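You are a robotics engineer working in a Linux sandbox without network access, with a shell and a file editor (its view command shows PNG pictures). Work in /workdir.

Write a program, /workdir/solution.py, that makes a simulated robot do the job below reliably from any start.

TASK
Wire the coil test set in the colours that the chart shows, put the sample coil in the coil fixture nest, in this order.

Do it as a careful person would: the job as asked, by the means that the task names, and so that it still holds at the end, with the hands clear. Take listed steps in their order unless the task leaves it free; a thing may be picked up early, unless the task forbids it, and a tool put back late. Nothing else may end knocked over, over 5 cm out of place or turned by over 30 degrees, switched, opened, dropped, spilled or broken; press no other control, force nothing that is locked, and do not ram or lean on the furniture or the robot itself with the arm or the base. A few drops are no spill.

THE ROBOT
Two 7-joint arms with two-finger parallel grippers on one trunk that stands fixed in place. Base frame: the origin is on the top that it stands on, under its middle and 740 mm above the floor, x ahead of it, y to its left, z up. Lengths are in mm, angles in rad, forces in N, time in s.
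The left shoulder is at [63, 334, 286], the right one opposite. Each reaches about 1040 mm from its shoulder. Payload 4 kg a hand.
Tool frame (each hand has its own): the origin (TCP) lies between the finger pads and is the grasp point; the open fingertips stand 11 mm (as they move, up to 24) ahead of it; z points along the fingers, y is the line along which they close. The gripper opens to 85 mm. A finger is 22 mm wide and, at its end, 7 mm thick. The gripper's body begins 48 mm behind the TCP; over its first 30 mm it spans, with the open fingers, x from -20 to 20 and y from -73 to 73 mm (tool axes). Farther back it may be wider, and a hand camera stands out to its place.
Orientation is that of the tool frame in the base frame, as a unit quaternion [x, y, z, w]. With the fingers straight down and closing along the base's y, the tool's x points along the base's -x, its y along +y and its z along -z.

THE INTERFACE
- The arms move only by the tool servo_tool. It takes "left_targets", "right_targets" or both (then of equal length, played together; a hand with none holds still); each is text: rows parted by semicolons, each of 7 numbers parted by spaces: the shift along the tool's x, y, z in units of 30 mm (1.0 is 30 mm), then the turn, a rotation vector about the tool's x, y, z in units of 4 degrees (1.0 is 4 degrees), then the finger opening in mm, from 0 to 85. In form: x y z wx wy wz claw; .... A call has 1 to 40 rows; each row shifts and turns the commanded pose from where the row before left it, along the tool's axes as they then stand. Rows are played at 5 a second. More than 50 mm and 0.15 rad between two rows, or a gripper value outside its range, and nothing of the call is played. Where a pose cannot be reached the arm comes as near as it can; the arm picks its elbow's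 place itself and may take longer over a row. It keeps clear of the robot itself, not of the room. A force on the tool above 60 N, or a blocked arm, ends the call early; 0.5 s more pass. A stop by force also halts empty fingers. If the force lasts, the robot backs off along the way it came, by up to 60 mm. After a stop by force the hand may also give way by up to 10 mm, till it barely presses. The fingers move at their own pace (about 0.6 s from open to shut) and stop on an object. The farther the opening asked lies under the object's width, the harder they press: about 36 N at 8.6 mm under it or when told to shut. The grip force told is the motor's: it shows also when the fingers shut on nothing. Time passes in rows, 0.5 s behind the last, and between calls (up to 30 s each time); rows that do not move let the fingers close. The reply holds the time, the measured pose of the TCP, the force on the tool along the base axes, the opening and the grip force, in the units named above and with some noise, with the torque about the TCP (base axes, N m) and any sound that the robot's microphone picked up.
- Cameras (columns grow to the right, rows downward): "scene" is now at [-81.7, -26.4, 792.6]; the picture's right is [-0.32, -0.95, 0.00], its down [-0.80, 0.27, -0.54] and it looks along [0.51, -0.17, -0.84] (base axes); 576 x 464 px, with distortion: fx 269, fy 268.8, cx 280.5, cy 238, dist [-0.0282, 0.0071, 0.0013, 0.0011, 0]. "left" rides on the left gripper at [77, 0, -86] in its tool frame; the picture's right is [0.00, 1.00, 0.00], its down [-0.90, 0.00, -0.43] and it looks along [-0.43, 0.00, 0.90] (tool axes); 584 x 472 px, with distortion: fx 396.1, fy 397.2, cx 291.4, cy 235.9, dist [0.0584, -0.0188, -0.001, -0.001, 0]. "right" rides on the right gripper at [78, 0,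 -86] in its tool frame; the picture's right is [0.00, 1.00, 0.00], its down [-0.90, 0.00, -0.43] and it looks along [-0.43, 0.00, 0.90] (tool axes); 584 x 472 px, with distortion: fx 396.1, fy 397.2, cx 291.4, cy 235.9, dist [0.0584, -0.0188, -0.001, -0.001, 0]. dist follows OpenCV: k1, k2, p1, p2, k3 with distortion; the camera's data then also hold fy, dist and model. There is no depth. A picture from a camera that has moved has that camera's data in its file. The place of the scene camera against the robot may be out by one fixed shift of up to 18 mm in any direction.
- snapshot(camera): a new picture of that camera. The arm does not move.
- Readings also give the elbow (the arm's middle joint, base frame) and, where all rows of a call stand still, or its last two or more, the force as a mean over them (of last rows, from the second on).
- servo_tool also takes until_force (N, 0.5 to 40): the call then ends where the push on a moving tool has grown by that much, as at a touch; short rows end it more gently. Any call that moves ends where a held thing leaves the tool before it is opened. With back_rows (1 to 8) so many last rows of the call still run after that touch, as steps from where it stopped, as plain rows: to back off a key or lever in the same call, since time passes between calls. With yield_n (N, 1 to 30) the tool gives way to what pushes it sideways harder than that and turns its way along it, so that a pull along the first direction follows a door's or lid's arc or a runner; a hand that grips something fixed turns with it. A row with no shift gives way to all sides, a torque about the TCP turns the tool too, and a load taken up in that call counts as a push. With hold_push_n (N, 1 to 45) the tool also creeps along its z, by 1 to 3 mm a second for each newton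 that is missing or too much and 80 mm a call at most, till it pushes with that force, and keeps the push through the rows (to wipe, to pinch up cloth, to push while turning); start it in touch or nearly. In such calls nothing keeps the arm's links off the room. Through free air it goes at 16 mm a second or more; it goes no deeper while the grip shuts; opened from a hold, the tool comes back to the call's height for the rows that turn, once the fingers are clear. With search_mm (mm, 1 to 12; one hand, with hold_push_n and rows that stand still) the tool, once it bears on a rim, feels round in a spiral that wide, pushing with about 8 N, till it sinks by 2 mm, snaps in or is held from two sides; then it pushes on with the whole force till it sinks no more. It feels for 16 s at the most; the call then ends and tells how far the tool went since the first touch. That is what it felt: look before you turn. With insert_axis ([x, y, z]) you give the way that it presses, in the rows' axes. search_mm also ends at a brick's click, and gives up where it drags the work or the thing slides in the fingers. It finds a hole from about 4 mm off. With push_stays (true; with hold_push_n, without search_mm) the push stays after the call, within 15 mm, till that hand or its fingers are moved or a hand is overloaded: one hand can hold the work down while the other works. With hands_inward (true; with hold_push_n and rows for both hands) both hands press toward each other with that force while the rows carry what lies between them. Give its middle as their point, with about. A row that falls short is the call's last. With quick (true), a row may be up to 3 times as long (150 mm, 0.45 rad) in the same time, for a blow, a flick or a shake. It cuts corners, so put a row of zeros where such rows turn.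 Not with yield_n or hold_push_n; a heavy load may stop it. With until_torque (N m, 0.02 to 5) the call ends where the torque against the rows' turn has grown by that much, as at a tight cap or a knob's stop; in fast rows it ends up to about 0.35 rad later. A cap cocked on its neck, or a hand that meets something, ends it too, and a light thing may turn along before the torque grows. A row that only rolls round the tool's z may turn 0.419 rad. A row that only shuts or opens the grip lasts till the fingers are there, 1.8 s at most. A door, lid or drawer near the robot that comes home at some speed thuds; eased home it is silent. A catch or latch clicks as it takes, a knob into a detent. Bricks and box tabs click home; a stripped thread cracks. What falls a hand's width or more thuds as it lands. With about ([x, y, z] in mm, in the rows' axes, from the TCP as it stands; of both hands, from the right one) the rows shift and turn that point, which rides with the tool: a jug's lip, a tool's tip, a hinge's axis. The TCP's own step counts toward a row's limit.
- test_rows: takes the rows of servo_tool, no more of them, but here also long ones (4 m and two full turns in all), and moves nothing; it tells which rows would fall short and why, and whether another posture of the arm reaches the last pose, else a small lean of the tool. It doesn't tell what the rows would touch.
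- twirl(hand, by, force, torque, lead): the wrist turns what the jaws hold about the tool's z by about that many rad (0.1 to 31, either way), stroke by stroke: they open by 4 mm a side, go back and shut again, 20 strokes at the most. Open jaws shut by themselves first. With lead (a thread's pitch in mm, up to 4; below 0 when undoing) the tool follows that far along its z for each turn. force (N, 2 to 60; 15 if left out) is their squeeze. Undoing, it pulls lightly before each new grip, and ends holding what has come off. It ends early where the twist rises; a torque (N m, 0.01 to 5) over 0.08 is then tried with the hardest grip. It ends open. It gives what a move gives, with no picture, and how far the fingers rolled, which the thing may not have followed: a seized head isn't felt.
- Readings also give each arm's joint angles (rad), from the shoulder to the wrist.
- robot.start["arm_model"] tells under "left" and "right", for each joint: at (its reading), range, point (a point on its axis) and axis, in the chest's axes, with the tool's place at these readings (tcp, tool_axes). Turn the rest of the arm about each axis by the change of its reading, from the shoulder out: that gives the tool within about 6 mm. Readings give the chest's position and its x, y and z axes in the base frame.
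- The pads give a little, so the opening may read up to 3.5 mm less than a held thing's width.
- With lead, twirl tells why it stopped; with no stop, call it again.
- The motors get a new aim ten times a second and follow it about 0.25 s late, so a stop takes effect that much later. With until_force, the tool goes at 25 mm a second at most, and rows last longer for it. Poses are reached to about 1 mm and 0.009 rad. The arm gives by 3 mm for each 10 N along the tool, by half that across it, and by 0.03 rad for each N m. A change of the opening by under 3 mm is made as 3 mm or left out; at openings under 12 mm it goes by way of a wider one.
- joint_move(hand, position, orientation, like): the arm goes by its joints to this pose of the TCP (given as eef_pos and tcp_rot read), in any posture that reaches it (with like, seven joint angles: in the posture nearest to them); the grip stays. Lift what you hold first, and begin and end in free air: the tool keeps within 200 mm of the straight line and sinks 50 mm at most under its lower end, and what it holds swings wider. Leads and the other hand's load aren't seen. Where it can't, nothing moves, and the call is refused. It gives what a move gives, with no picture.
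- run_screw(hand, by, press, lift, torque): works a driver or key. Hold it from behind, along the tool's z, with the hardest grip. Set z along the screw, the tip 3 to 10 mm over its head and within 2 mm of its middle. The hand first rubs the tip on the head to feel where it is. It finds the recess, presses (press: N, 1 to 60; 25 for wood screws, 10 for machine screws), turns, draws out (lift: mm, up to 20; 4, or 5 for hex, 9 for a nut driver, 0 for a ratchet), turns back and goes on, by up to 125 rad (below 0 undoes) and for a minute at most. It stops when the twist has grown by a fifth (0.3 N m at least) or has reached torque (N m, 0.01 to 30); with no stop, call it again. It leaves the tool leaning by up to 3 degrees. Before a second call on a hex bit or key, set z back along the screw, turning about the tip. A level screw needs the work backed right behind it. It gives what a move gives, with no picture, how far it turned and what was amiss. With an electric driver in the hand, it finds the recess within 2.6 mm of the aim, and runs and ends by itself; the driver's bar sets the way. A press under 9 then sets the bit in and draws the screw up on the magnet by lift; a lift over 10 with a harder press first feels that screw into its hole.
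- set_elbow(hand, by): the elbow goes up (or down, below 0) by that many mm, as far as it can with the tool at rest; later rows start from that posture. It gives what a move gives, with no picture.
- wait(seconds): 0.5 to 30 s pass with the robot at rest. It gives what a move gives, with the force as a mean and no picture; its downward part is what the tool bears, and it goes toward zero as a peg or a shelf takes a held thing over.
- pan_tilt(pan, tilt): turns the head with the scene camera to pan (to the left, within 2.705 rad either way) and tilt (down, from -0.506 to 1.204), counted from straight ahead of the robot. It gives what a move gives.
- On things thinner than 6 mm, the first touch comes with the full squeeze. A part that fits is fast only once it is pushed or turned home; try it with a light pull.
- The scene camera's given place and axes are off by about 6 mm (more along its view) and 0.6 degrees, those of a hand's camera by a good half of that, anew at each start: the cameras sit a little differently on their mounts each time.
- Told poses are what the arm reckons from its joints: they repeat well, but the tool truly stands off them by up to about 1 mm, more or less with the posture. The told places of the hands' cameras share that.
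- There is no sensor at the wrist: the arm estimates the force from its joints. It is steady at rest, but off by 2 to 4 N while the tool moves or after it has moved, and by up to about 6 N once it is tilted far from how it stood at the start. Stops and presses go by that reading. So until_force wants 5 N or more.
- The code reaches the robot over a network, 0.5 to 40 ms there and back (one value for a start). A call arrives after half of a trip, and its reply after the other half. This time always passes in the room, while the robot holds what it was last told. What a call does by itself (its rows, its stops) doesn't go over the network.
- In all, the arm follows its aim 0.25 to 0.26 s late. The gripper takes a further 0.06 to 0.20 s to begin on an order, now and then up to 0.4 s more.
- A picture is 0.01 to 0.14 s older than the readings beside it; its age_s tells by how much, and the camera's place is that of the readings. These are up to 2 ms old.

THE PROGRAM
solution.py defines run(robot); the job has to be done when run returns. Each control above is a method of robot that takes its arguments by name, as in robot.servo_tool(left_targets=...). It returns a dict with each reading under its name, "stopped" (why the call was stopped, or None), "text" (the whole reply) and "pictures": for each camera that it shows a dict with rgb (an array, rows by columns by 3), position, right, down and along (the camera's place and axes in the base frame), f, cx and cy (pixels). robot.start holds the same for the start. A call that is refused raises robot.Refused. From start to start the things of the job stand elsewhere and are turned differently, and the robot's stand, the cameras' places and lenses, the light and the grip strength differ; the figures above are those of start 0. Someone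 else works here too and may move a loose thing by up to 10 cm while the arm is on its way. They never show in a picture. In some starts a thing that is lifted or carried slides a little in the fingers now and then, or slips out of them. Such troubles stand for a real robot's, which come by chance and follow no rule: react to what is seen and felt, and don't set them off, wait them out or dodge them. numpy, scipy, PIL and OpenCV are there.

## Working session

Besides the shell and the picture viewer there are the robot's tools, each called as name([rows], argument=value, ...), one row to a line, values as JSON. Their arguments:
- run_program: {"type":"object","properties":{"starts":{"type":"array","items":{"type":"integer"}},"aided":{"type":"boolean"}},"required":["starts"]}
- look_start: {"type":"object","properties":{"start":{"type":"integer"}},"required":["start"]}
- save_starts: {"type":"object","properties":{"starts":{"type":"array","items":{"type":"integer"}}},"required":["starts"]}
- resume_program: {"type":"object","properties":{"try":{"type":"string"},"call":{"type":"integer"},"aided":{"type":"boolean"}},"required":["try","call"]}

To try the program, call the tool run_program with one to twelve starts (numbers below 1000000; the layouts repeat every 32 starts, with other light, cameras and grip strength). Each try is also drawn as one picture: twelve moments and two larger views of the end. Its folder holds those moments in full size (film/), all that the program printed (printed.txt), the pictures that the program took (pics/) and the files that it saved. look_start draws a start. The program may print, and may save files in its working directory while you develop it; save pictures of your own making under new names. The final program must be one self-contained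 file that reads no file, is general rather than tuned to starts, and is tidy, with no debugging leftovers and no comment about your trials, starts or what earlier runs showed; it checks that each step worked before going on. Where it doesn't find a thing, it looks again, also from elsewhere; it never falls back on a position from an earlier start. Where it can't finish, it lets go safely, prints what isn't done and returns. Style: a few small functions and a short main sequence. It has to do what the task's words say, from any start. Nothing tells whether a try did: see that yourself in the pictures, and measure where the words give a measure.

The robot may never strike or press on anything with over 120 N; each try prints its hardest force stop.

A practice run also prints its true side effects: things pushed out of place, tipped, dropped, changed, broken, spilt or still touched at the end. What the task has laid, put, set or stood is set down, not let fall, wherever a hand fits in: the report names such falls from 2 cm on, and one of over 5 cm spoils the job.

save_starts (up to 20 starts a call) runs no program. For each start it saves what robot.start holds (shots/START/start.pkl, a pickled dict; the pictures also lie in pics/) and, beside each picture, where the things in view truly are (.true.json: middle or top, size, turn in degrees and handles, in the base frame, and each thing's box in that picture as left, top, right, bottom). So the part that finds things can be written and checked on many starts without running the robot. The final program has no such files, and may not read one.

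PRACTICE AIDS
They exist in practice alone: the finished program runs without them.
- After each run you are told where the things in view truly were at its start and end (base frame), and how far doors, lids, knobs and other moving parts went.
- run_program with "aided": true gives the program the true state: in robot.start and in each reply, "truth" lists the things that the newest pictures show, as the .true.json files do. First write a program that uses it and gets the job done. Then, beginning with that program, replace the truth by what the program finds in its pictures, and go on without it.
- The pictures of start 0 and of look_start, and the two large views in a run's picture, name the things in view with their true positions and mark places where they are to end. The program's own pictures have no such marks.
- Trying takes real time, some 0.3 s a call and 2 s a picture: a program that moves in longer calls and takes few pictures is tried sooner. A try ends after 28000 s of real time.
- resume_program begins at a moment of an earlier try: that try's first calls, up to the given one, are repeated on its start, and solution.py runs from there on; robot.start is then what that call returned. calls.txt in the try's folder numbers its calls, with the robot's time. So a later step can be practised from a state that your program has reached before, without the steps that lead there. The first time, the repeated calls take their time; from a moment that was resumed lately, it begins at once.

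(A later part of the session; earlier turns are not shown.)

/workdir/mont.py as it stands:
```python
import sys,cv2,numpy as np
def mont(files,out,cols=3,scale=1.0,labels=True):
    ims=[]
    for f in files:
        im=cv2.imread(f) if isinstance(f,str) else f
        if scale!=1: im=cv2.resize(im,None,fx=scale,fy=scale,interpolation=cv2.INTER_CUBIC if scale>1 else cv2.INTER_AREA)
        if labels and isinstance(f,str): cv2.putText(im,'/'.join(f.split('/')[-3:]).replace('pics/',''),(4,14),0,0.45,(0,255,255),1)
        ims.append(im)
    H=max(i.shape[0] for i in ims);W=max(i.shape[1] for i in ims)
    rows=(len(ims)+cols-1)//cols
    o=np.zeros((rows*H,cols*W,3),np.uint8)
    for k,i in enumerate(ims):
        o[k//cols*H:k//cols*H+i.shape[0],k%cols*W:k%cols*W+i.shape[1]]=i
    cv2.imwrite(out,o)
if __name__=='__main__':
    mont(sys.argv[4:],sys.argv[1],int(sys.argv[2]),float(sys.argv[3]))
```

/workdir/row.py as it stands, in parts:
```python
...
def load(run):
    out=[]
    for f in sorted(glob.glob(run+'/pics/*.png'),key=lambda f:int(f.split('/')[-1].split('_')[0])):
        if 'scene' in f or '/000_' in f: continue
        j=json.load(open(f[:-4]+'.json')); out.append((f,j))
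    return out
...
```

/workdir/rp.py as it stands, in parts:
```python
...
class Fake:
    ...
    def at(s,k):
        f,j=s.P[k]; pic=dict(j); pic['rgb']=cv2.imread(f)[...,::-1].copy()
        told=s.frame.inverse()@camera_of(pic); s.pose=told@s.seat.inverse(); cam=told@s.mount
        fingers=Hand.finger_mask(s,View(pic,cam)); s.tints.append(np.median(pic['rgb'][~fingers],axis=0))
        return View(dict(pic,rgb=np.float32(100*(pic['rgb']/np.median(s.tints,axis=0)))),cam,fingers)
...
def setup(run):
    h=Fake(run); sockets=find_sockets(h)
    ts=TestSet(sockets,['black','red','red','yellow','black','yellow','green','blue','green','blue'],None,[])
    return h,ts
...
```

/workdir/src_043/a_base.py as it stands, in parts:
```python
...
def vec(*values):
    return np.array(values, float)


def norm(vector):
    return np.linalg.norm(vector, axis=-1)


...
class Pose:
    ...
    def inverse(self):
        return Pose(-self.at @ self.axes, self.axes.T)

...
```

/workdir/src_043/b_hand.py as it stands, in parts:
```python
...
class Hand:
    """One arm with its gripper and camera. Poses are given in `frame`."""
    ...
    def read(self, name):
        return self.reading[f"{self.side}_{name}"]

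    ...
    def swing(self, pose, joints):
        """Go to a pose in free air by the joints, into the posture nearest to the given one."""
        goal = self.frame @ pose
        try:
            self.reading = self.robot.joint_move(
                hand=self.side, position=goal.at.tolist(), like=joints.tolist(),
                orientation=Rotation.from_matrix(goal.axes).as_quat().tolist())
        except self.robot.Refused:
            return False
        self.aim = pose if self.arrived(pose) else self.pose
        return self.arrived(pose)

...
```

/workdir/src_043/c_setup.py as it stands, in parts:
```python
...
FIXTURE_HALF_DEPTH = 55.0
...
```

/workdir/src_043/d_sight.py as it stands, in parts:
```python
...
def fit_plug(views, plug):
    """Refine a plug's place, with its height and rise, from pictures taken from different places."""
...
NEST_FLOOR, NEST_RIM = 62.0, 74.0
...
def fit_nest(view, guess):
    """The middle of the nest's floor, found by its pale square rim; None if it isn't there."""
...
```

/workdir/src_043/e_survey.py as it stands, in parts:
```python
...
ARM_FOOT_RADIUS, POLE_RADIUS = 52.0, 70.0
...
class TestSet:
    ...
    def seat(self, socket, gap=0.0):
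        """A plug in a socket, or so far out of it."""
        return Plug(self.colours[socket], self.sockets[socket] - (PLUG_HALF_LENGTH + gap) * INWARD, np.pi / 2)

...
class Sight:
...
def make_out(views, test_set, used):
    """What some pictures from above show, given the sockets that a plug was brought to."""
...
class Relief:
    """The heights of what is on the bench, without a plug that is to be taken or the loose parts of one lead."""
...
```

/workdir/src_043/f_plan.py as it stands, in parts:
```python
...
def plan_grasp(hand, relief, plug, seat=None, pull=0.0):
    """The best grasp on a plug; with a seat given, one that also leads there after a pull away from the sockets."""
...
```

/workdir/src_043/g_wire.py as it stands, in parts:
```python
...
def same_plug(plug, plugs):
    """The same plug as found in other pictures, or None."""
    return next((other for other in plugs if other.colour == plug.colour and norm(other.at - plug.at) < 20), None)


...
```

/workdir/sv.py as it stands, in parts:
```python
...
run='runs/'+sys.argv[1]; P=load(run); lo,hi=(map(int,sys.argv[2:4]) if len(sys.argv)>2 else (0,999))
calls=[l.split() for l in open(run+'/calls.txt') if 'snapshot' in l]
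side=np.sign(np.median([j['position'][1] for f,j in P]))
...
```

View /workdir/v/b.png

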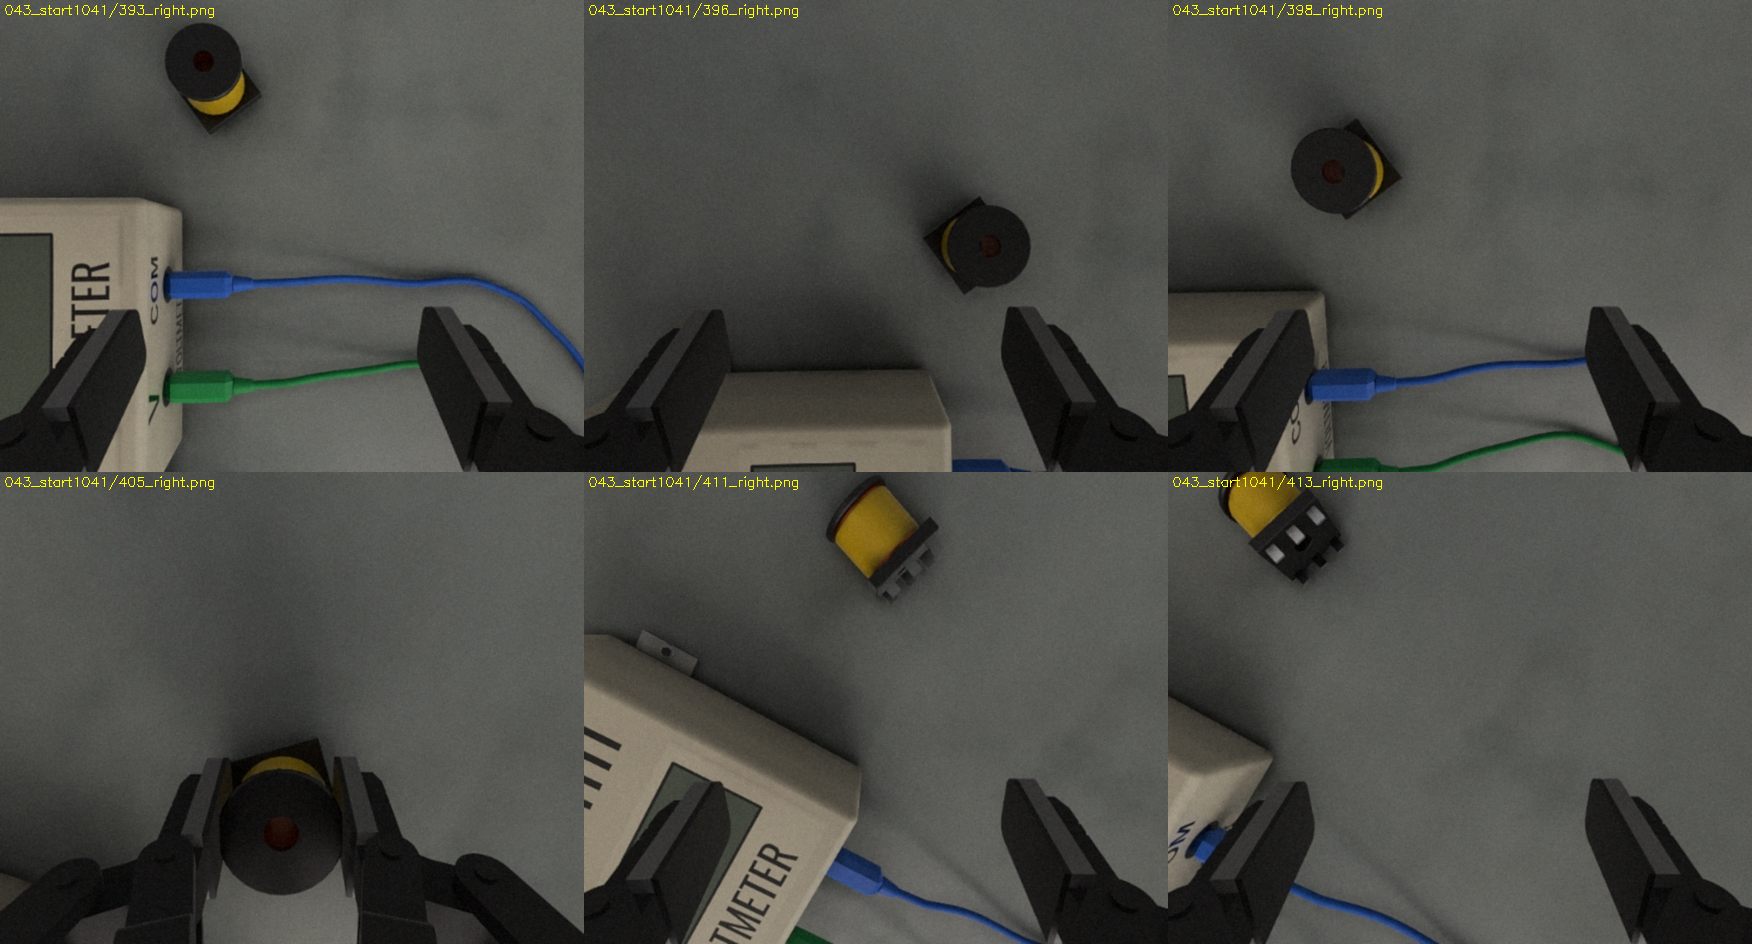

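View /workdir/v/a.png

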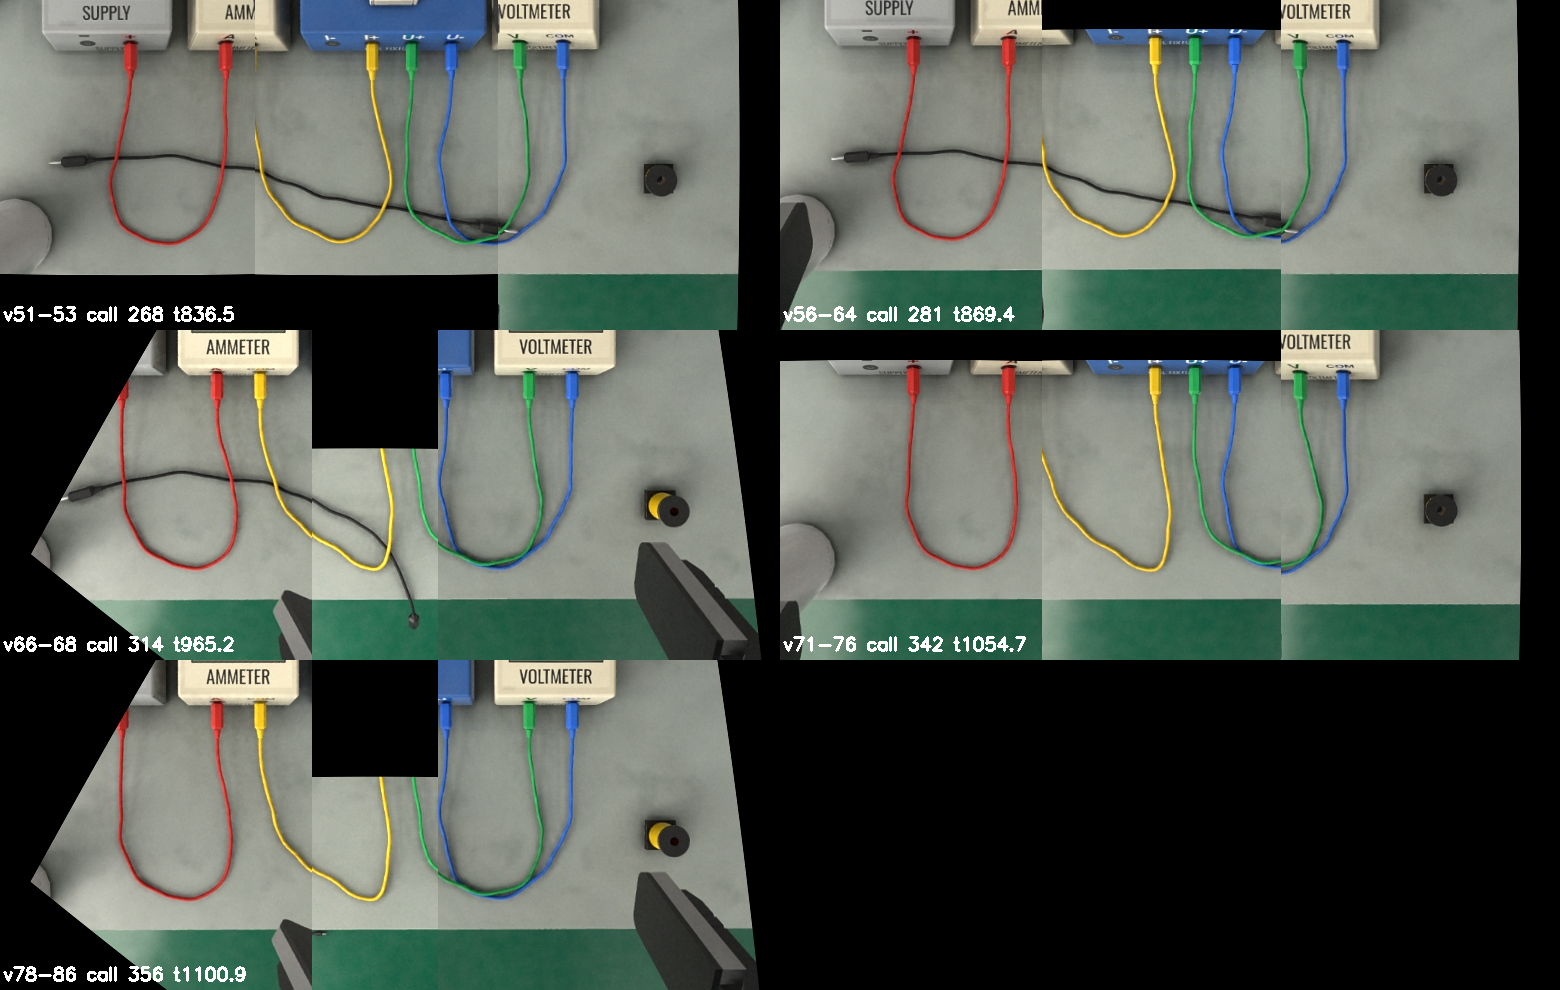

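```bash
cd /workdir && python3 sv.py 043_start1042 38 999; cp v/a.png v/b.png; python3 sv.py 043_start1039 0 999; for s in 1042; do sed -n '215,460p' runs/043_start$s/calls.txt | sed 's/servo_tool/S/; s/snapshot/PIC/; s/joint_move/J/; s/ s / /' | awk '{printf "%s:%s%.0f ", $1,$3,$2-p; p=$2}'; done
```

```text
(42, 45) [(45, 334, -324), (46, 369, -229)]
(47, 50) [(50, 190, -352), (51, 178, -251)]
(52, 55) [(55, 504, -238), (56, 513, -344)]
(57, 63) [(63, 507, -193), (64, 551, -288)]
(65, 68) [(68, 504, -195), (69, 549, -289)]
(70, 76) [(76, 506, -193), (77, 551, -288)]
(78, 81) [(81, 503, -195), (82, 548, -290)]
(83, 86) [(86, 504, -194), (87, 549, -289)]
(88, 94) [(94, 495, -198), (95, 548, -290)]
(96, 99) [(99, 496, -197), (100, 550, -289)]
(101, 104) [(104, 494, -199), (105, 547, -290)]
(106, 109) [(109, 495, -198), (110, 548, -289)]
(111, 117) [(117, 501, -193), (118, 546, -289)]
(119, 122) [(122, 497, -198), (123, 550, -288)]
(124, 127) [(127, 496, -198), (128, 549, -289)]
(129, 132) [(132, 496, -197), (133, 550, -289)]
(134, 137) [(137, 494, -198), (138, 548, -289)]
(139, 145) [(145, 533, -237), (146, 515, -340)]
(147, 150) [(150, 531, -235), (151, 513, -338)]
(152, 155) [(155, 530, -236), (156, 512, -338)]
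(157, 160) [(160, 530, -236), (161, 513, -338)]
(162, 165) [(165, 533, -237), (166, 515, -339)]
(167, 173) [(173, 531, -242), (174, 511, -341)]
(175, 178) [(178, 530, -237), (179, 512, -340)]
(180, 183) [(183, 533, -236), (184, 515, -340)]
(185, 188) [(188, 532, -237), (189, 514, -339)]
(190, 193) [(193, 533, -237), (194, 514, -339)]
(195, 198) [(198, 531, -236), (199, 512, -339)]
(200, 206) []
(11, 14) [(14, 653, -249), (15, 644, -357)]
(16, 19) [(19, 491, -193), (20, 519, -298)]
(21, 24) [(24, 631, -152), (25, 640, -260)]
(26, 29) [(29, 287, -317), (30, 341, -224)]
(31, 34) [(34, 733, -207), (35, 742, -314)]
(36, 39) [(39, 683, -225), (40, 752, -308)]
(41, 44) [(44, 92, -189), (45, 84, -88)]
(46, 52) [(52, 91, -189), (53, 83, -87)]
(54, 57) [(57, 821, -213), (58, 840, -320)]
(59, 62) [(62, 557, -214), (63, 548, -322)]
(64, 67) [(67, 87, -189), (68, 87, -88)]
(69, 75) [(75, 88, -189), (76, 88, -87)]
(77, 80) [(80, 92, -189), (81, 83, -88)]
(82, 85) [(85, 615, -71), (86, 616, -178)]
(87, 93) [(93, 85, -189), (94, 114, -85)]
(95, 98) [(98, 85, -189), (99, 114, -84)]
(100, 103) [(103, 569, -87), (104, 624, -181)]
(105, 108) [(108, 84, -189), (109, 113, -84)]
(110, 113) [(113, 569, -87), (114, 623, -181)]
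(115, 118) [(118, 338, -292), (119, 392, -196)]
(120, 123) [(123, 135, -161), (124, 261, -161), (125, 387, -162), (126, 514, -161), (127, 639, -161), (128, 765, -161), (129, 838, -125), (130, 838, -228), (131, 870, -153), (132, 541, -5), (133, 529, 6), (134, 528, -96)]
215:S674 216:S1 217:S1 218:S1 219:S1 220:S1 221:S1 222:S1 223:S2 224:S2 225:S1 226:J5 227:PIC0 228:J4 229:PIC0 230:J7 231:PIC0 232:J8 233:S1 234:PIC0 235:S3 236:PIC0 237:S6 238:J8 239:S2 240:S1 241:S1 242:S2 243:S1 244:S30 245:S30 246:S4 247:S1 248:S1 249:S1 250:S1 251:S1 252:S2 253:S1 254:S1 255:J4 256:PIC0 257:S3 258:PIC0 259:J6 260:PIC0 261:J8 262:S1 263:PIC0 264:S2 265:PIC0 266:S5 267:S1 268:J3 269:PIC0 270:S3 271:PIC0 272:J6 273:PIC0 274:J10 275:S1 276:S1 277:S1 278:S2 279:S1 280:S3 281:S33 282:S30 283:S4 284:S1 285:S1 286:S1 287:S1 288:S1 289:S1 290:S2 291:S1 292:S2 293:PIC0 294:S3 295:PIC0 296:J6 297:PIC0 298:J9 299:S1 300:PIC0 301:S2 302:PIC0 303:S5 304:S1 305:J5 306:PIC0 307:J4 308:PIC0 309:J7 310:PIC0 311:S6 312:PIC0 313:S2 314:PIC0 315:S5 316:S1 317:J7 318:PIC0 319:J4 320:PIC0 321:J7 322:PIC0 323:S5 324:S1 325:PIC0 326:S2 327:PIC0 328:J6 329:PIC0 330:J9 331:S1 332:PIC0 333:S2 334:PIC0 335:S5 336:S1 337:J5 338:PIC0 339:J4 340:PIC0 341:J7 342:PIC0 343:S6 344:PIC0 345:S2 346:PIC0 347:S5 348:S1 349:J7 350:PIC0 351:J4 352:PIC0 353:J7 354:PIC0 355:S6 356:PIC0 357:S2 358:PIC0 359:S5 360:S1 361:J7 362:PIC0 363:J4 364:PIC0 365:J7 366:PIC0 367:S5 368:S1 369:S1 370:S2 371:S1 372:S3 373:S32 374:S30 375:S4 376:S1 377:S1 378:S1 379:S1 380:S1 381:S2 382:S1 383:S2 384:PIC0 385:S3 386:PIC0 387:J6 388:PIC0 389:J8 390:S1 391:PIC0 392:S2 393:PIC0 394:S5 395:S1 396:J5 397:PIC0 398:J4 399:PIC0 400:J7 401:PIC0 402:S6 403:PIC0 404:S2 405:PIC0 406:S5 407:S1 408:J7 409:PIC0 410:J4 411:PIC0 412:J7 413:PIC0 414:S6 415:PIC0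 416:S2 417:PIC0 418:S5 419:S1 420:J7 421:PIC0 422:J4 423:PIC0 424:J7 425:PIC0 426:S6 427:PIC0 428:S2 429:PIC0 430:S5 431:S1 432:J7 433:PIC0 434:J4 435:PIC0 436:J7 437:PIC0 438:S4 439:S1 440:PIC0 441:S2 442:PIC0 443:J6 444:PIC0 445:J9 446:S1 447:PIC0 448:S2 449:PIC0 450:S5 451:S1 452:J5 453:PIC0 454:J4 455:PIC0 456:J7 457:PIC0 458:S6 459:PIC0 460:S2 
```

View /workdir/v/b.png

```text
read_image /workdir/v/b.png failed: ret.returncode=1, ret.stderr=b'convert: the picture is 1560x4950 pixels; each side may be at most 4096\n'
```

```bash
cd /workdir && python3 sv.py 043_start1042 38 80 >/dev/null; cp v/a.png v/b.png; R=runs/043_start1042/pics; python3 - <<'E'
from row import *
from mont import mont
P=load('runs/043_start1042')
mont([P[k][0] for k in (55,56,63,64,145,146)],'v/c.png',3,1.0)
E
python3 sv.py 043_start1039 38 118 > /dev/null
```

```text
(no output)
```

View /workdir/v/b.png

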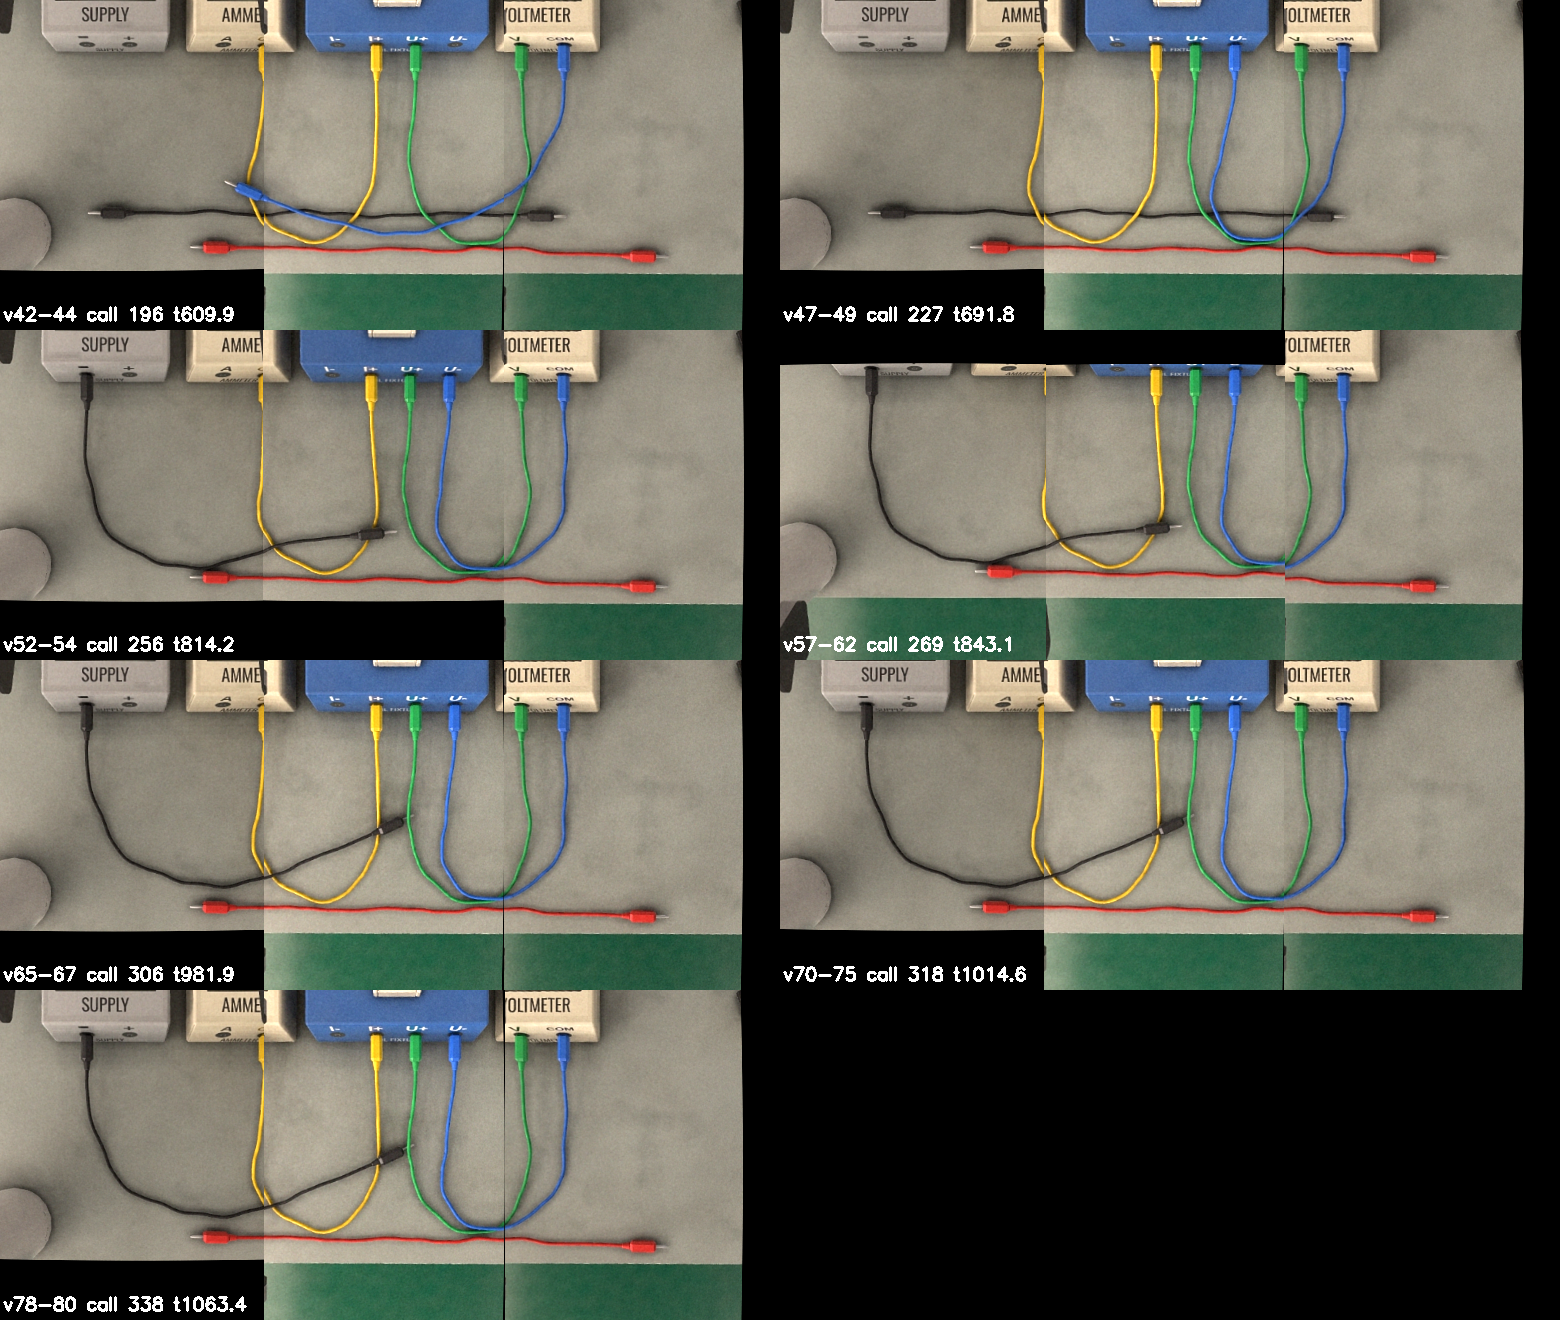

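View /workdir/v/c.png

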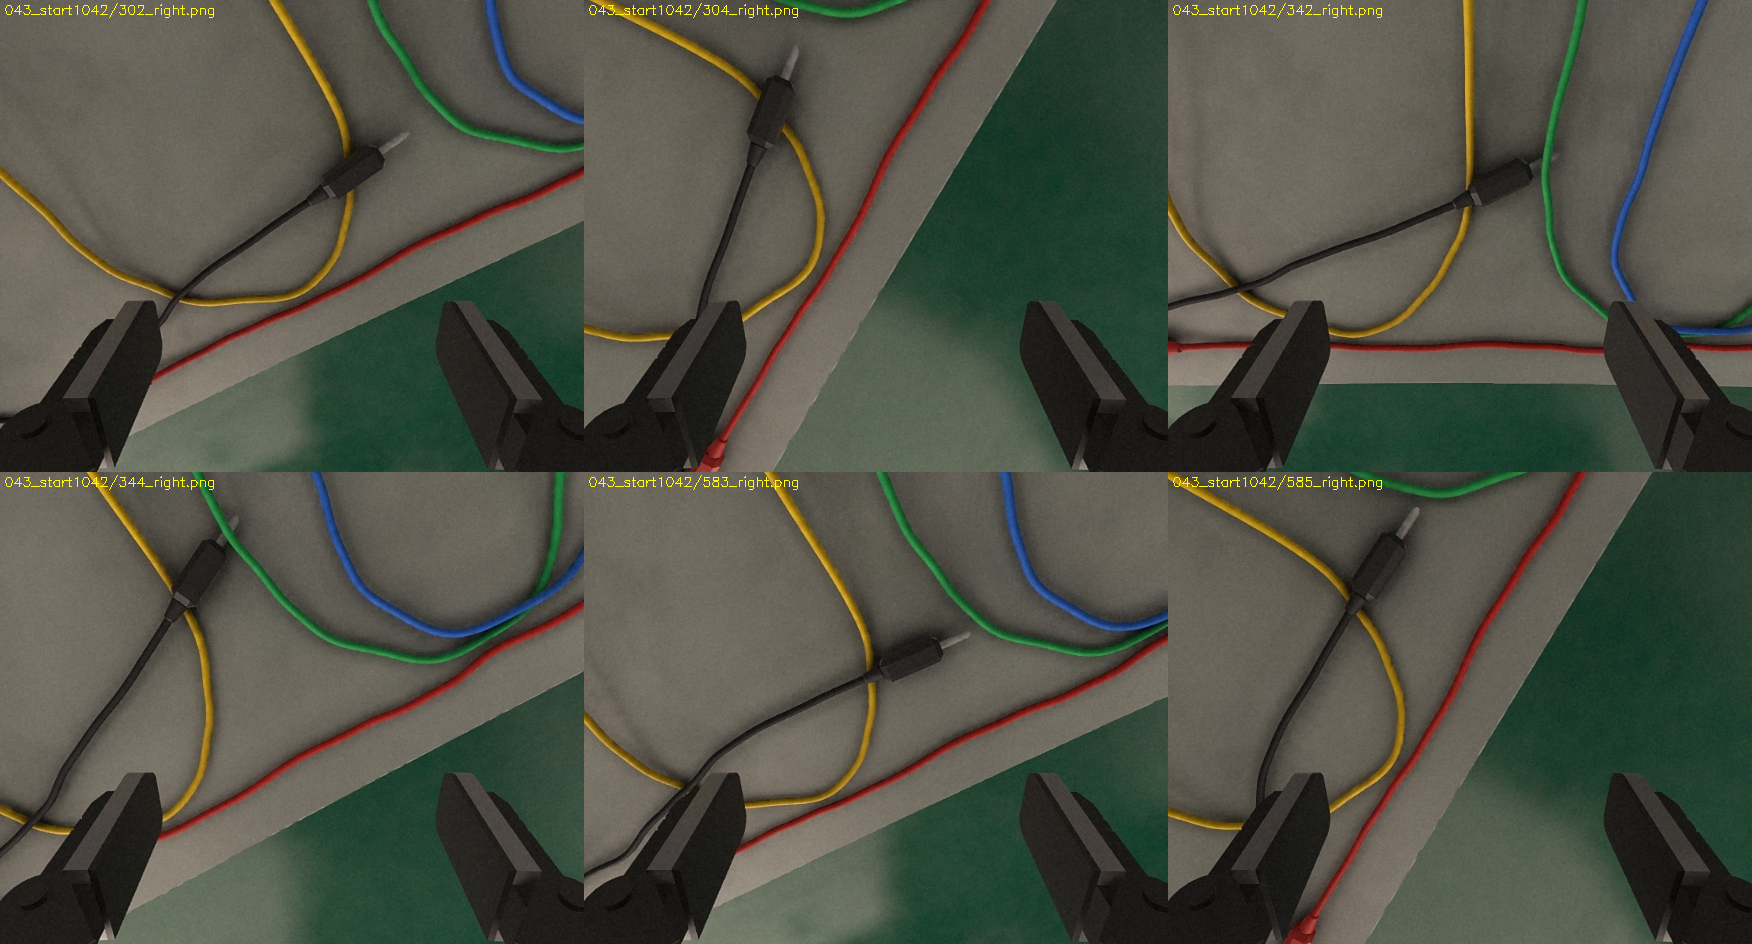

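```bash
cd /workdir && cat > rq.py <<'E'
"""offline replay of a log-less run with the present sources"""
import sys,types,glob,pickle,json,os
m=types.ModuleType('solution'); sys.modules['solution']=m
exec(compile(''.join(open(f).read() for f in sorted(glob.glob('src/*.py')))+'\ndef say(*a): pass\ndef tag(*a): pass\n','all.py','exec'),m.__dict__)
from rp import *
def state(name):
    run='runs/'+name; n=name.split('start')[1]
    h,ts0=setup(run)
    start=pickle.load(open('shots/%s/start.pkl'%n,'rb'))
    class R: pass
    R.start=start
    hand=Hand(R,h.side,h.frame); hand.mount=h.mount
    middle=vec(ts0.sockets[4:8, 0].mean(), FIXTURE_HALF_DEPTH, NEST_FLOOR)
    for k in range(h.k,h.k+4):
        v=h.at(k)
        if norm((v.camera.at-middle)[:2])<40:
            nest=fit_nest(v,middle); break
    foot,pole=hand.frame.inverse()([hand.foot,np.zeros(3)])
    for j in range(k+1,min(k+30,len(h.P))): h.at(j)
    return h,hand,TestSet(ts0.sockets,ts0.colours,nest,[(foot, ARM_FOOT_RADIUS), (pole, POLE_RADIUS)])
def show(s): return ' '.join('%s(%d,%d h%d)' % (p.colour[:3], *p.at[:2],np.degrees(p.heading)) for p in s.loose) + ' | in ' + ''.join(str(k) for k in sorted(s.plugged)) + ' | coil %s' % s.coil
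E
cat > q1.py <<'E'
from rq import *
h,hand,ts=state('043_start1042')
print(h.frame.at,ts.sockets[:,0],ts.posts)
for a,b in ((52,55),(147,150)):
    s=make_out([h.at(k) for k in range(a,b)],ts,{0,3,5,6,7,8,9}); print(show(s))
    print([(k,p.at.round()) for k,p in s.plugged.items()])
    views=[h.at(k) for k in (b,b+1)]
    near=make_out(views,ts,s.plugged); print('  near',show(near))
    plug=[p for p in s.loose if p.colour=='black'][0]
    p2=fit_plug(views,same_plug(plug,near.loose)); print(p2)
    others=[same_plug(o,near.loose) or o for o in s.loose if o is not plug]
    R=Relief(ts,Sight([p2]+others,s.plugged,s.coil if near.coil is None else near.coil,near.cables),p2)
    print(plan_grasp(hand,R,p2).cost,plan_grasp(hand,R,p2,ts.seat(4)).cost)
    print('afar',plan_grasp(hand,Relief(ts,s,plug),plug,ts.seat(4)).cost)
E
sed -n 210,270p src/e_survey.py
```

```text
class Relief:
    """The heights of what is on the bench, without a plug that is to be taken or the loose parts of one lead."""

    def __init__(self, test_set, sight, target=None, without=None):
        self.heights = np.zeros(BENCH.shape, np.float32)
        for plug in sight.plugs:
            if plug is not target and (plug.colour != without or plug not in sight.loose):
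                self.add(plug_hull(plug, 1.0), plug.at[2] + PLUG_HALF_WIDTH)
                self.add(plug.pose(lattice((-28, 33), (-3, 3), (0,))), plug.at[2] + 3)
        low, high = test_set.cases
        self.add(lattice((low[0] - 2, high[0] + 2), (low[1] - 2, high[1]), (0,)), CASE_TOP + 2)
        if sight.coil is not None:
            self.add(sight.coil + circle(COIL_RADIUS + 12, 0), COIL_HEIGHT + 5)
        for post, radius in test_set.posts:
            self.add(post + circle(radius + 8, 0), 400.0)
        self.solids = self.heights.copy()  # all but the cables, which give way
        self.add_cables({colour: mask for colour, mask in sight.cables.items() if colour != without}, sight, target)

    @staticmethod
    def patch(points):
        mask = np.zeros(BENCH.shape, np.uint8)
        return cv2.fillConvexPoly(mask, cv2.convexHull(np.int32(BENCH.cells(points)[::-1]).T.copy()), 1) > 0

    def add(self, points, height):
        mask = self.patch(points)
        self.heights[mask] = np.maximum(self.heights[mask], height)

    def add_cables(self, cables, sight, target):
        for colour, mask in cables.items():
            shadows = np.zeros(BENCH.shape, bool)
            for plug in sight.loose:
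                if plug.colour == colour:
                    mask = mask & ~self.patch(plug_hull(plug, 9.0 if colour == "black" else 5.0))
                elif colour == "black":
                    shadows |= self.patch(plug_hull(plug, 13.0))
            if colour == "black":
                mask = ndimage.binary_propagation(opened(mask, 3) & ~shadows, mask=opened(mask, 3))
            heights = cable_tops(sight.plugged, colour, BENCH.point(*np.nonzero(mask)))
            if target:
                over = mask[BENCH.cells(target.pose(lattice(range(-14, 15), (-1, 0, 1), (0,))))].sum() > 5
                near = self.patch(plug_hull(target, 15.0))[mask]
                heights = np.maximum(heights, near * (target.at[2] + (PLUG_HALF_WIDTH if over else -5)))
            self.heights[mask] = np.maximum(self.heights[mask], heights)

    def room(self, points, cables=True):
        """How far the points can sink before one of them touches something."""
        return np.min(points[..., 2] - (self.heights if cables else self.solids)[BENCH.cells(points)], axis=-1)

    def clearance(self):
        """How far each spot of the work area is from anything, up to 30 mm; tall things count as wider."""
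        taken = (self.heights > 0) | grown(self.heights > 35, 65) | ~self.patch(lattice(*np.transpose(WORK_AREA)))
        return np.minimum(ndimage.distance_transform_edt(~taken) * BENCH.step, 30.0)
```

save_starts(starts=[1039,1040,1041,1042])

```text
shots/1039: start.pkl, pics/000_scene.true.json, pics/000_right.true.json, pics/000_left.true.json
shots/1040: start.pkl, pics/000_scene.true.json, pics/000_right.true.json, pics/000_left.true.json
shots/1041: start.pkl, pics/000_scene.true.json, pics/000_right.true.json, pics/000_left.true.json
shots/1042: start.pkl, pics/000_scene.true.json, pics/000_right.true.json, pics/000_left.true.json
```

```bash
cd /workdir && time python3 q1.py
```

```text
[ 520.  -100.1    0. ] [-364.6 -314.6 -204.7 -154.5  -58.6  -12.8   33.2   79.2  175.3  225.3] [(array([-459.9, -230.1,    0. ]), 52.0), (array([-520. ,   99.9,    0. ]), 70.0)]
red(-208,-245 h180) red(318,-256 h0) bla(-12,-191 h5) | in 0356789 | coil [-21.4 -16.9   0. ]
[(0, array([-365.,  -16.,   30.])), (3, array([-154.,  -16.,   30.])), (5, array([-13., -16.,  30.])), (6, array([ 33., -16.,  30.])), (7, array([ 79., -16.,  30.])), (8, array([175., -16.,  30.])), (9, array([225., -16.,  30.]))]
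  near bla(-11,-191 h5) | in 0356789 | coil None
Plug(colour='black', at=array([ -13.6, -190. ,   11.8]), heading=np.float64(0.0931731630122647), rise=np.float64(-0.003637247716004258), score=np.float32(1.6681579))
0.12 inf
afar inf
red(-208,-244 h180) red(320,-256 h-5) bla(0,-188 h350) | in 0356789 | coil [-21.4 -16.9   0. ]
[(0, array([-365.,  -16.,   30.])), (3, array([-154.,  -16.,   30.])), (5, array([-13., -16.,  30.])), (6, array([ 33., -16.,  30.])), (7, array([ 79., -16.,  30.])), (8, array([175., -16.,  30.])), (9, array([225., -16.,  30.]))]
  near bla(3,-189 h350) | in 0356789 | coil None
Plug(colour='black', at=array([  -0.3, -189.2,    6.5]), heading=np.float64(6.149924915731267), rise=np.float64(0.0), score=np.float32(1.5694145))
0.24 inf
afar inf
real	0m20.289s
user	0m19.106s
sys	0m1.035s
```

```bash
cd /workdir && grep -n "^def \|^class " src/d_sight.py; sed -n '/^def coil_hull/,$p' src/d_sight.py; sed -n '/^def make_out/,/^def survey/p' src/e_survey.py
```

```text
23:class Plug:
36:def probe(view, image, at, axis, probes):
43:def pin_gleam(view, at, axis):
49:def share_of(view, colour, at, axis, probes, least=0.3):
55:def seated_likeness(view, colour, at):
62:def loose_likeness(view, colour, at, axis):
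71:def edge_contrast(view, plug, swell=0.0):
81:def likeliest_plug(view, colour, point):
92:def spot_plugs(view, grid):
104:def raised_guess(views, plug):
119:def fit_plug(views, plug):
144:def square(half, z):
150:def coil_hull(at, margin=0.0):
154:def coil_likeness(view, at):
163:def spot_coil(view, grid):
172:def darkening(view, inside, outside):
178:def fit_coil(views, guess):
195:def spot_winding(view, grid):
202:def side_likeness(view, coil):
212:def fit_lying_coil(views, guesses):
227:def fit_nest(view, guess):
239:def chart_colours(view):
def coil_hull(at, margin=0.0):
    return at + cylinder(COIL_RADIUS + margin, COIL_PLATE, COIL_HEIGHT)


def coil_likeness(view, at):
    """Near 1 where the coil stands: a round black top, with its yellow winding seen under it."""
    top = np.vstack([circle(radius, COIL_HEIGHT) for radius in (9, 12, 15)])
    black, around = (view.sample(view.inks["black"], at + ring).mean() for ring in (top, circle(24, COIL_HEIGHT)))
    winding = view.outline(coil_hull(at, -2)) & ~view.outline(at + circle(COIL_RADIUS + 1, COIL_HEIGHT))
    yellow = (view.inks["yellow"][winding].sum() + 5) / (winding.sum() + 10)
    return black - around - 0.5 + min(yellow, 0.5)


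def spot_coil(view, grid):
    """The likeliest place of the coil on a grid's plane, after its likeness."""
    ink = view.sample(view.inks["black"], grid.points() + COIL_HEIGHT * UP)
    near, wide = (cv2.GaussianBlur(ink, (0, 0), reach / grid.step) for reach in (9, 25))
    peaks = (near - wide > 0.25) & (near - wide == cv2.dilate(near - wide, disc(9)))
    places = [at + shift for at in grid.points()[peaks][:12] for shift in lattice(*[(-3, 0, 3)] * 2, (0,))]
    return max(((coil_likeness(view, at), at) for at in places), key=lambda pair: pair[0], default=(0.0, None))


def darkening(view, inside, outside):
    """How much darker the points inside an outline are than those outside, where both are seen."""
    inner, outer = (np.minimum(view.sample(view.shade, points), 1) for points in (inside, outside))
    return np.mean((view.sees(inside) & view.sees(outside)) * (outer - inner))


def fit_coil(views, guess):
    """The coil's pose: its place by its round top, its turn by its square plate."""
    def top_fit(values):
        rings = [values + circle(COIL_RADIUS + out, COIL_HEIGHT, 72) for out in (-1.2, 1.2)]
        return np.mean([darkening(view, *rings) for view in views]) - 0.002 * (values[2] - guess[2]) ** 2

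    def plate_fit(angle):
        sides = [Pose(at, turn(angle * UP))(square(18.7 + out, COIL_PLATE)) for out in (-1.5, 1.5)]
        return sum(darkening(view, *sides) for view in around)

    at = np.r_[climb(top_fit, guess, (2, 2, 2))[:2], guess[2]]
    around = [view.without(view.outline(coil_hull(at, 0.5))) for view in views]
    angles = np.radians(np.arange(90))
    scores = ndimage.gaussian_filter1d([plate_fit(angle) for angle in angles], 3, mode="wrap")
    return Pose(at, turn(angles[np.argmax(scores)] * UP))


def spot_winding(view, grid):
    """Where on a grid's plane a picture shows a patch of yellow as wide as the coil's side, or None."""
    yellow = view.sample(view.inks["yellow"], grid.points() + COIL_RADIUS * UP)
    patch = largest_blob(opened(yellow > 0.5, int(20 / grid.step)))
    return grid.points()[patch].mean(0) if patch.any() else None


def side_likeness(view, coil):
    """Up to 1 where a picture shows the coil from the side in this pose."""
    legs, plate, winding, top = (view.outline(coil(part)) & ~view.hidden for part in COIL_PARTS)
    eye = coil.inverse()(view.camera.at)[2]
    winding &= ~(top & (eye > COIL_HEIGHT)) & ~(plate & (eye < COIL_PLATE))
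    parts = (("yellow", winding), ("black", (legs | plate | top) & ~winding))
    area = (42 * view.picture["f"] / norm(coil(COIL_MIDDLE) - view.camera.at)) ** 2
    return sum(np.sum(2 * view.inks[colour][mask] - 1) for colour, mask in parts) / area


def fit_lying_coil(views, guesses):
    """The pose of the coil on its side near one of some places, or None."""
    def placed(z, x, y, heading, tilt):
        return Pose(vec(x, y, z + 18), turn(heading * UP) @ turn((0, tilt, 0))) @ Pose(-COIL_MIDDLE, np.eye(3))

    def score(coil):
        return np.mean([side_likeness(view, coil) for view in views])

    def refined(z, *start):
        return placed(z, *climb(lambda values: score(placed(z, *values)), start, (2, 2, 0.15, 0.1)))
    starts = [(z, x, y, heading, np.pi / 2) for x, y, z in guesses for heading in np.radians(range(0, 360, 15))]
    best = max(starmap(refined, sorted(starts, key=lambda start: score(placed(*start)))[-4:]), key=score, default=None)
    return best if best and score(best) > 0.3 else None


def fit_nest(view, guess):
    """The middle of the nest's floor, found by its pale square rim; None if it isn't there."""
    grid = Grid.flat(guess - 60, guess + 60, NEST_RIM, 0.5)
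    away = np.abs(np.indices((129, 129)) - 64).max(0) / 2
    pale = view.sample(view.rgb[..., 0], grid.points())
    score = cv2.matchTemplate(pale, np.float32(np.abs(away - 23) < 2.5), cv2.TM_CCOEFF_NORMED)
    row, column = np.unravel_index(np.argmax(score), score.shape)
    return grid.point(row + 64, column + 64) + (NEST_FLOOR - NEST_RIM) * UP if score.max() > 0.5 else None


# ---------------------------------------------------------------- reading the chart

def chart_colours(view):
    """The colours of the chart's row of dots from left to right, or None if they can't be read."""
    _, saturation, value = view.hsv
    inks = dict(view.inks, black=0.5 * (1 - saturation))
    marks = cv2.morphologyEx(value * (1 - saturation), cv2.MORPH_BLACKHAT, disc(25))
    blots = cv2.morphologyEx(marks, cv2.MORPH_OPEN, disc(7))
    labels, count = ndimage.label((blots > 0.4) & (blots > 0.85 * cv2.dilate(blots, disc(11))) & ~view.hidden)
    dots = np.array(ndimage.center_of_mass(blots, labels, range(1, count + 1)))
    rightward = np.diff(view.project(view.camera((0, 0, 300)) + lattice((0, 10), (0,), (0,))), axis=0)[0, ::-1]
    for first, last in combinations(dots, 2):
        along = (last - first) / norm(last - first)
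        row = dots[np.abs((dots - first) @ (along[1], -along[0])) < 3]
        if len(row) == SOCKET_COUNT and abs(along @ rightward) > 0.9 * norm(rightward):
            spots = np.rint(row[np.argsort(row @ rightward)]).astype(int)
            colours = [max(COLOURS, key=lambda colour: inks[colour][r - 2:r + 3, c - 2:c + 3].sum()) for r, c in spots]
            if all(colours.count(colour) == 2 for colour in COLOURS):
                return colours
    return None
def make_out(views, test_set, used):
    """What some pictures from above show, given the sockets that a plug was brought to."""
    views = [view.without(view.box(*test_set.cases)) for view in views]
    likeness, coil = max((spot_coil(view, STANDING) for view in views), key=lambda pair: pair[0], default=(0, None))
    if likeness < 0.55:
        coil = next((at for at in (spot_winding(view, STANDING) for view in views) if at is not None), None)
    if coil is not None:
        views = [view.without(view.outline(coil_hull(coil, 8))) for view in views]
    plugged, loose = spot_plugged(views, test_set, used), []
    views = [view.without(np.any([view.hidden] + [view.outline(plug_hull(plug, 2)) for plug in plugged.values()], 0))
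             for view in views]
    for plug in sorted((plug for view in views for plug in spot_plugs(view, LYING)), key=lambda plug: -plug.score):
        same = [other for other in loose + list(plugged.values()) if other.colour == plug.colour]
        apart = all(norm(plug.at - post) > radius for post, radius in test_set.posts)
        if apart and len(same) < 2 and all(norm(plug.at - other.at) > 20 for other in same):
            loose.append(plug)
    return Sight(loose, plugged, coil, cable_masks(views, plugged))


def cable_ink(sight, colour):
    return cv2.GaussianBlur(np.float32(grown(sight.cables[colour], 3)), (0, 0), 1.5)


def trace_cable(sight, plug):
    """Points 5 mm apart from a plug's middle along its cable, as far as that can be followed."""
    ink, heading = cable_ink(sight, plug.colour), plug.heading + np.pi
    track = list(plug.pose(lattice(range(0, -26, -5), (0,), (0,))))
    kinks, bends = lattice(np.linspace(-0.3, 0.3, 13), np.linspace(-0.15, 0.15, 9)).T[..., None]
    turns = kinks + bends * np.arange(8)
    while len(track) < 105:
        arcs = track[-1] + np.cumsum(5 * np.stack([np.cos(heading + turns), np.sin(heading + turns), 0 * turns], -1), 1)
        scores = ink[BENCH.cells(arcs)].mean(-1) - (kinks ** 2 + 4 * bends ** 2)[:, 0]
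        best = np.argmax(scores)
        if scores[best] < 0.2:
            break
        track.append(arcs[best, 0])
        heading += turns[best, 0]
    return np.array(track) * (1, 1, 0)


def cable_tracks(sight, colour):
    """The course of a loose lead from each end; where no plug is seen, as found from its straightest piece."""
    tracks = [trace_cable(sight, plug) for plug in sight.loose if plug.colour == colour]
    points = BENCH.points()[sight.cables[colour]][::20]
    points = points[(np.abs(points[:, 0]) < 400) & (points[:, 1] > BENCH_EDGE + 10) & (points[:, 1] < -10)]
    if tracks or not len(points):
        return tracks
    headings = np.radians(range(0, 180, 5))
    pieces = points[:, None, None] + [np.outer(range(-50, 51, 5), level(heading)) for heading in headings]
    scores = cable_ink(sight, colour)[BENCH.cells(pieces)].mean(-1)
    point, way = np.unravel_index(np.argmax(scores), scores.shape)
    back, forth = (trace_cable(sight, Plug(colour, points[point], headings[way] + half)) for half in (0, np.pi))
    return [np.vstack([first[::-1], second[1:]]) for first, second in ((back, forth), (forth, back))]


def survey(hand, test_set, used):
```

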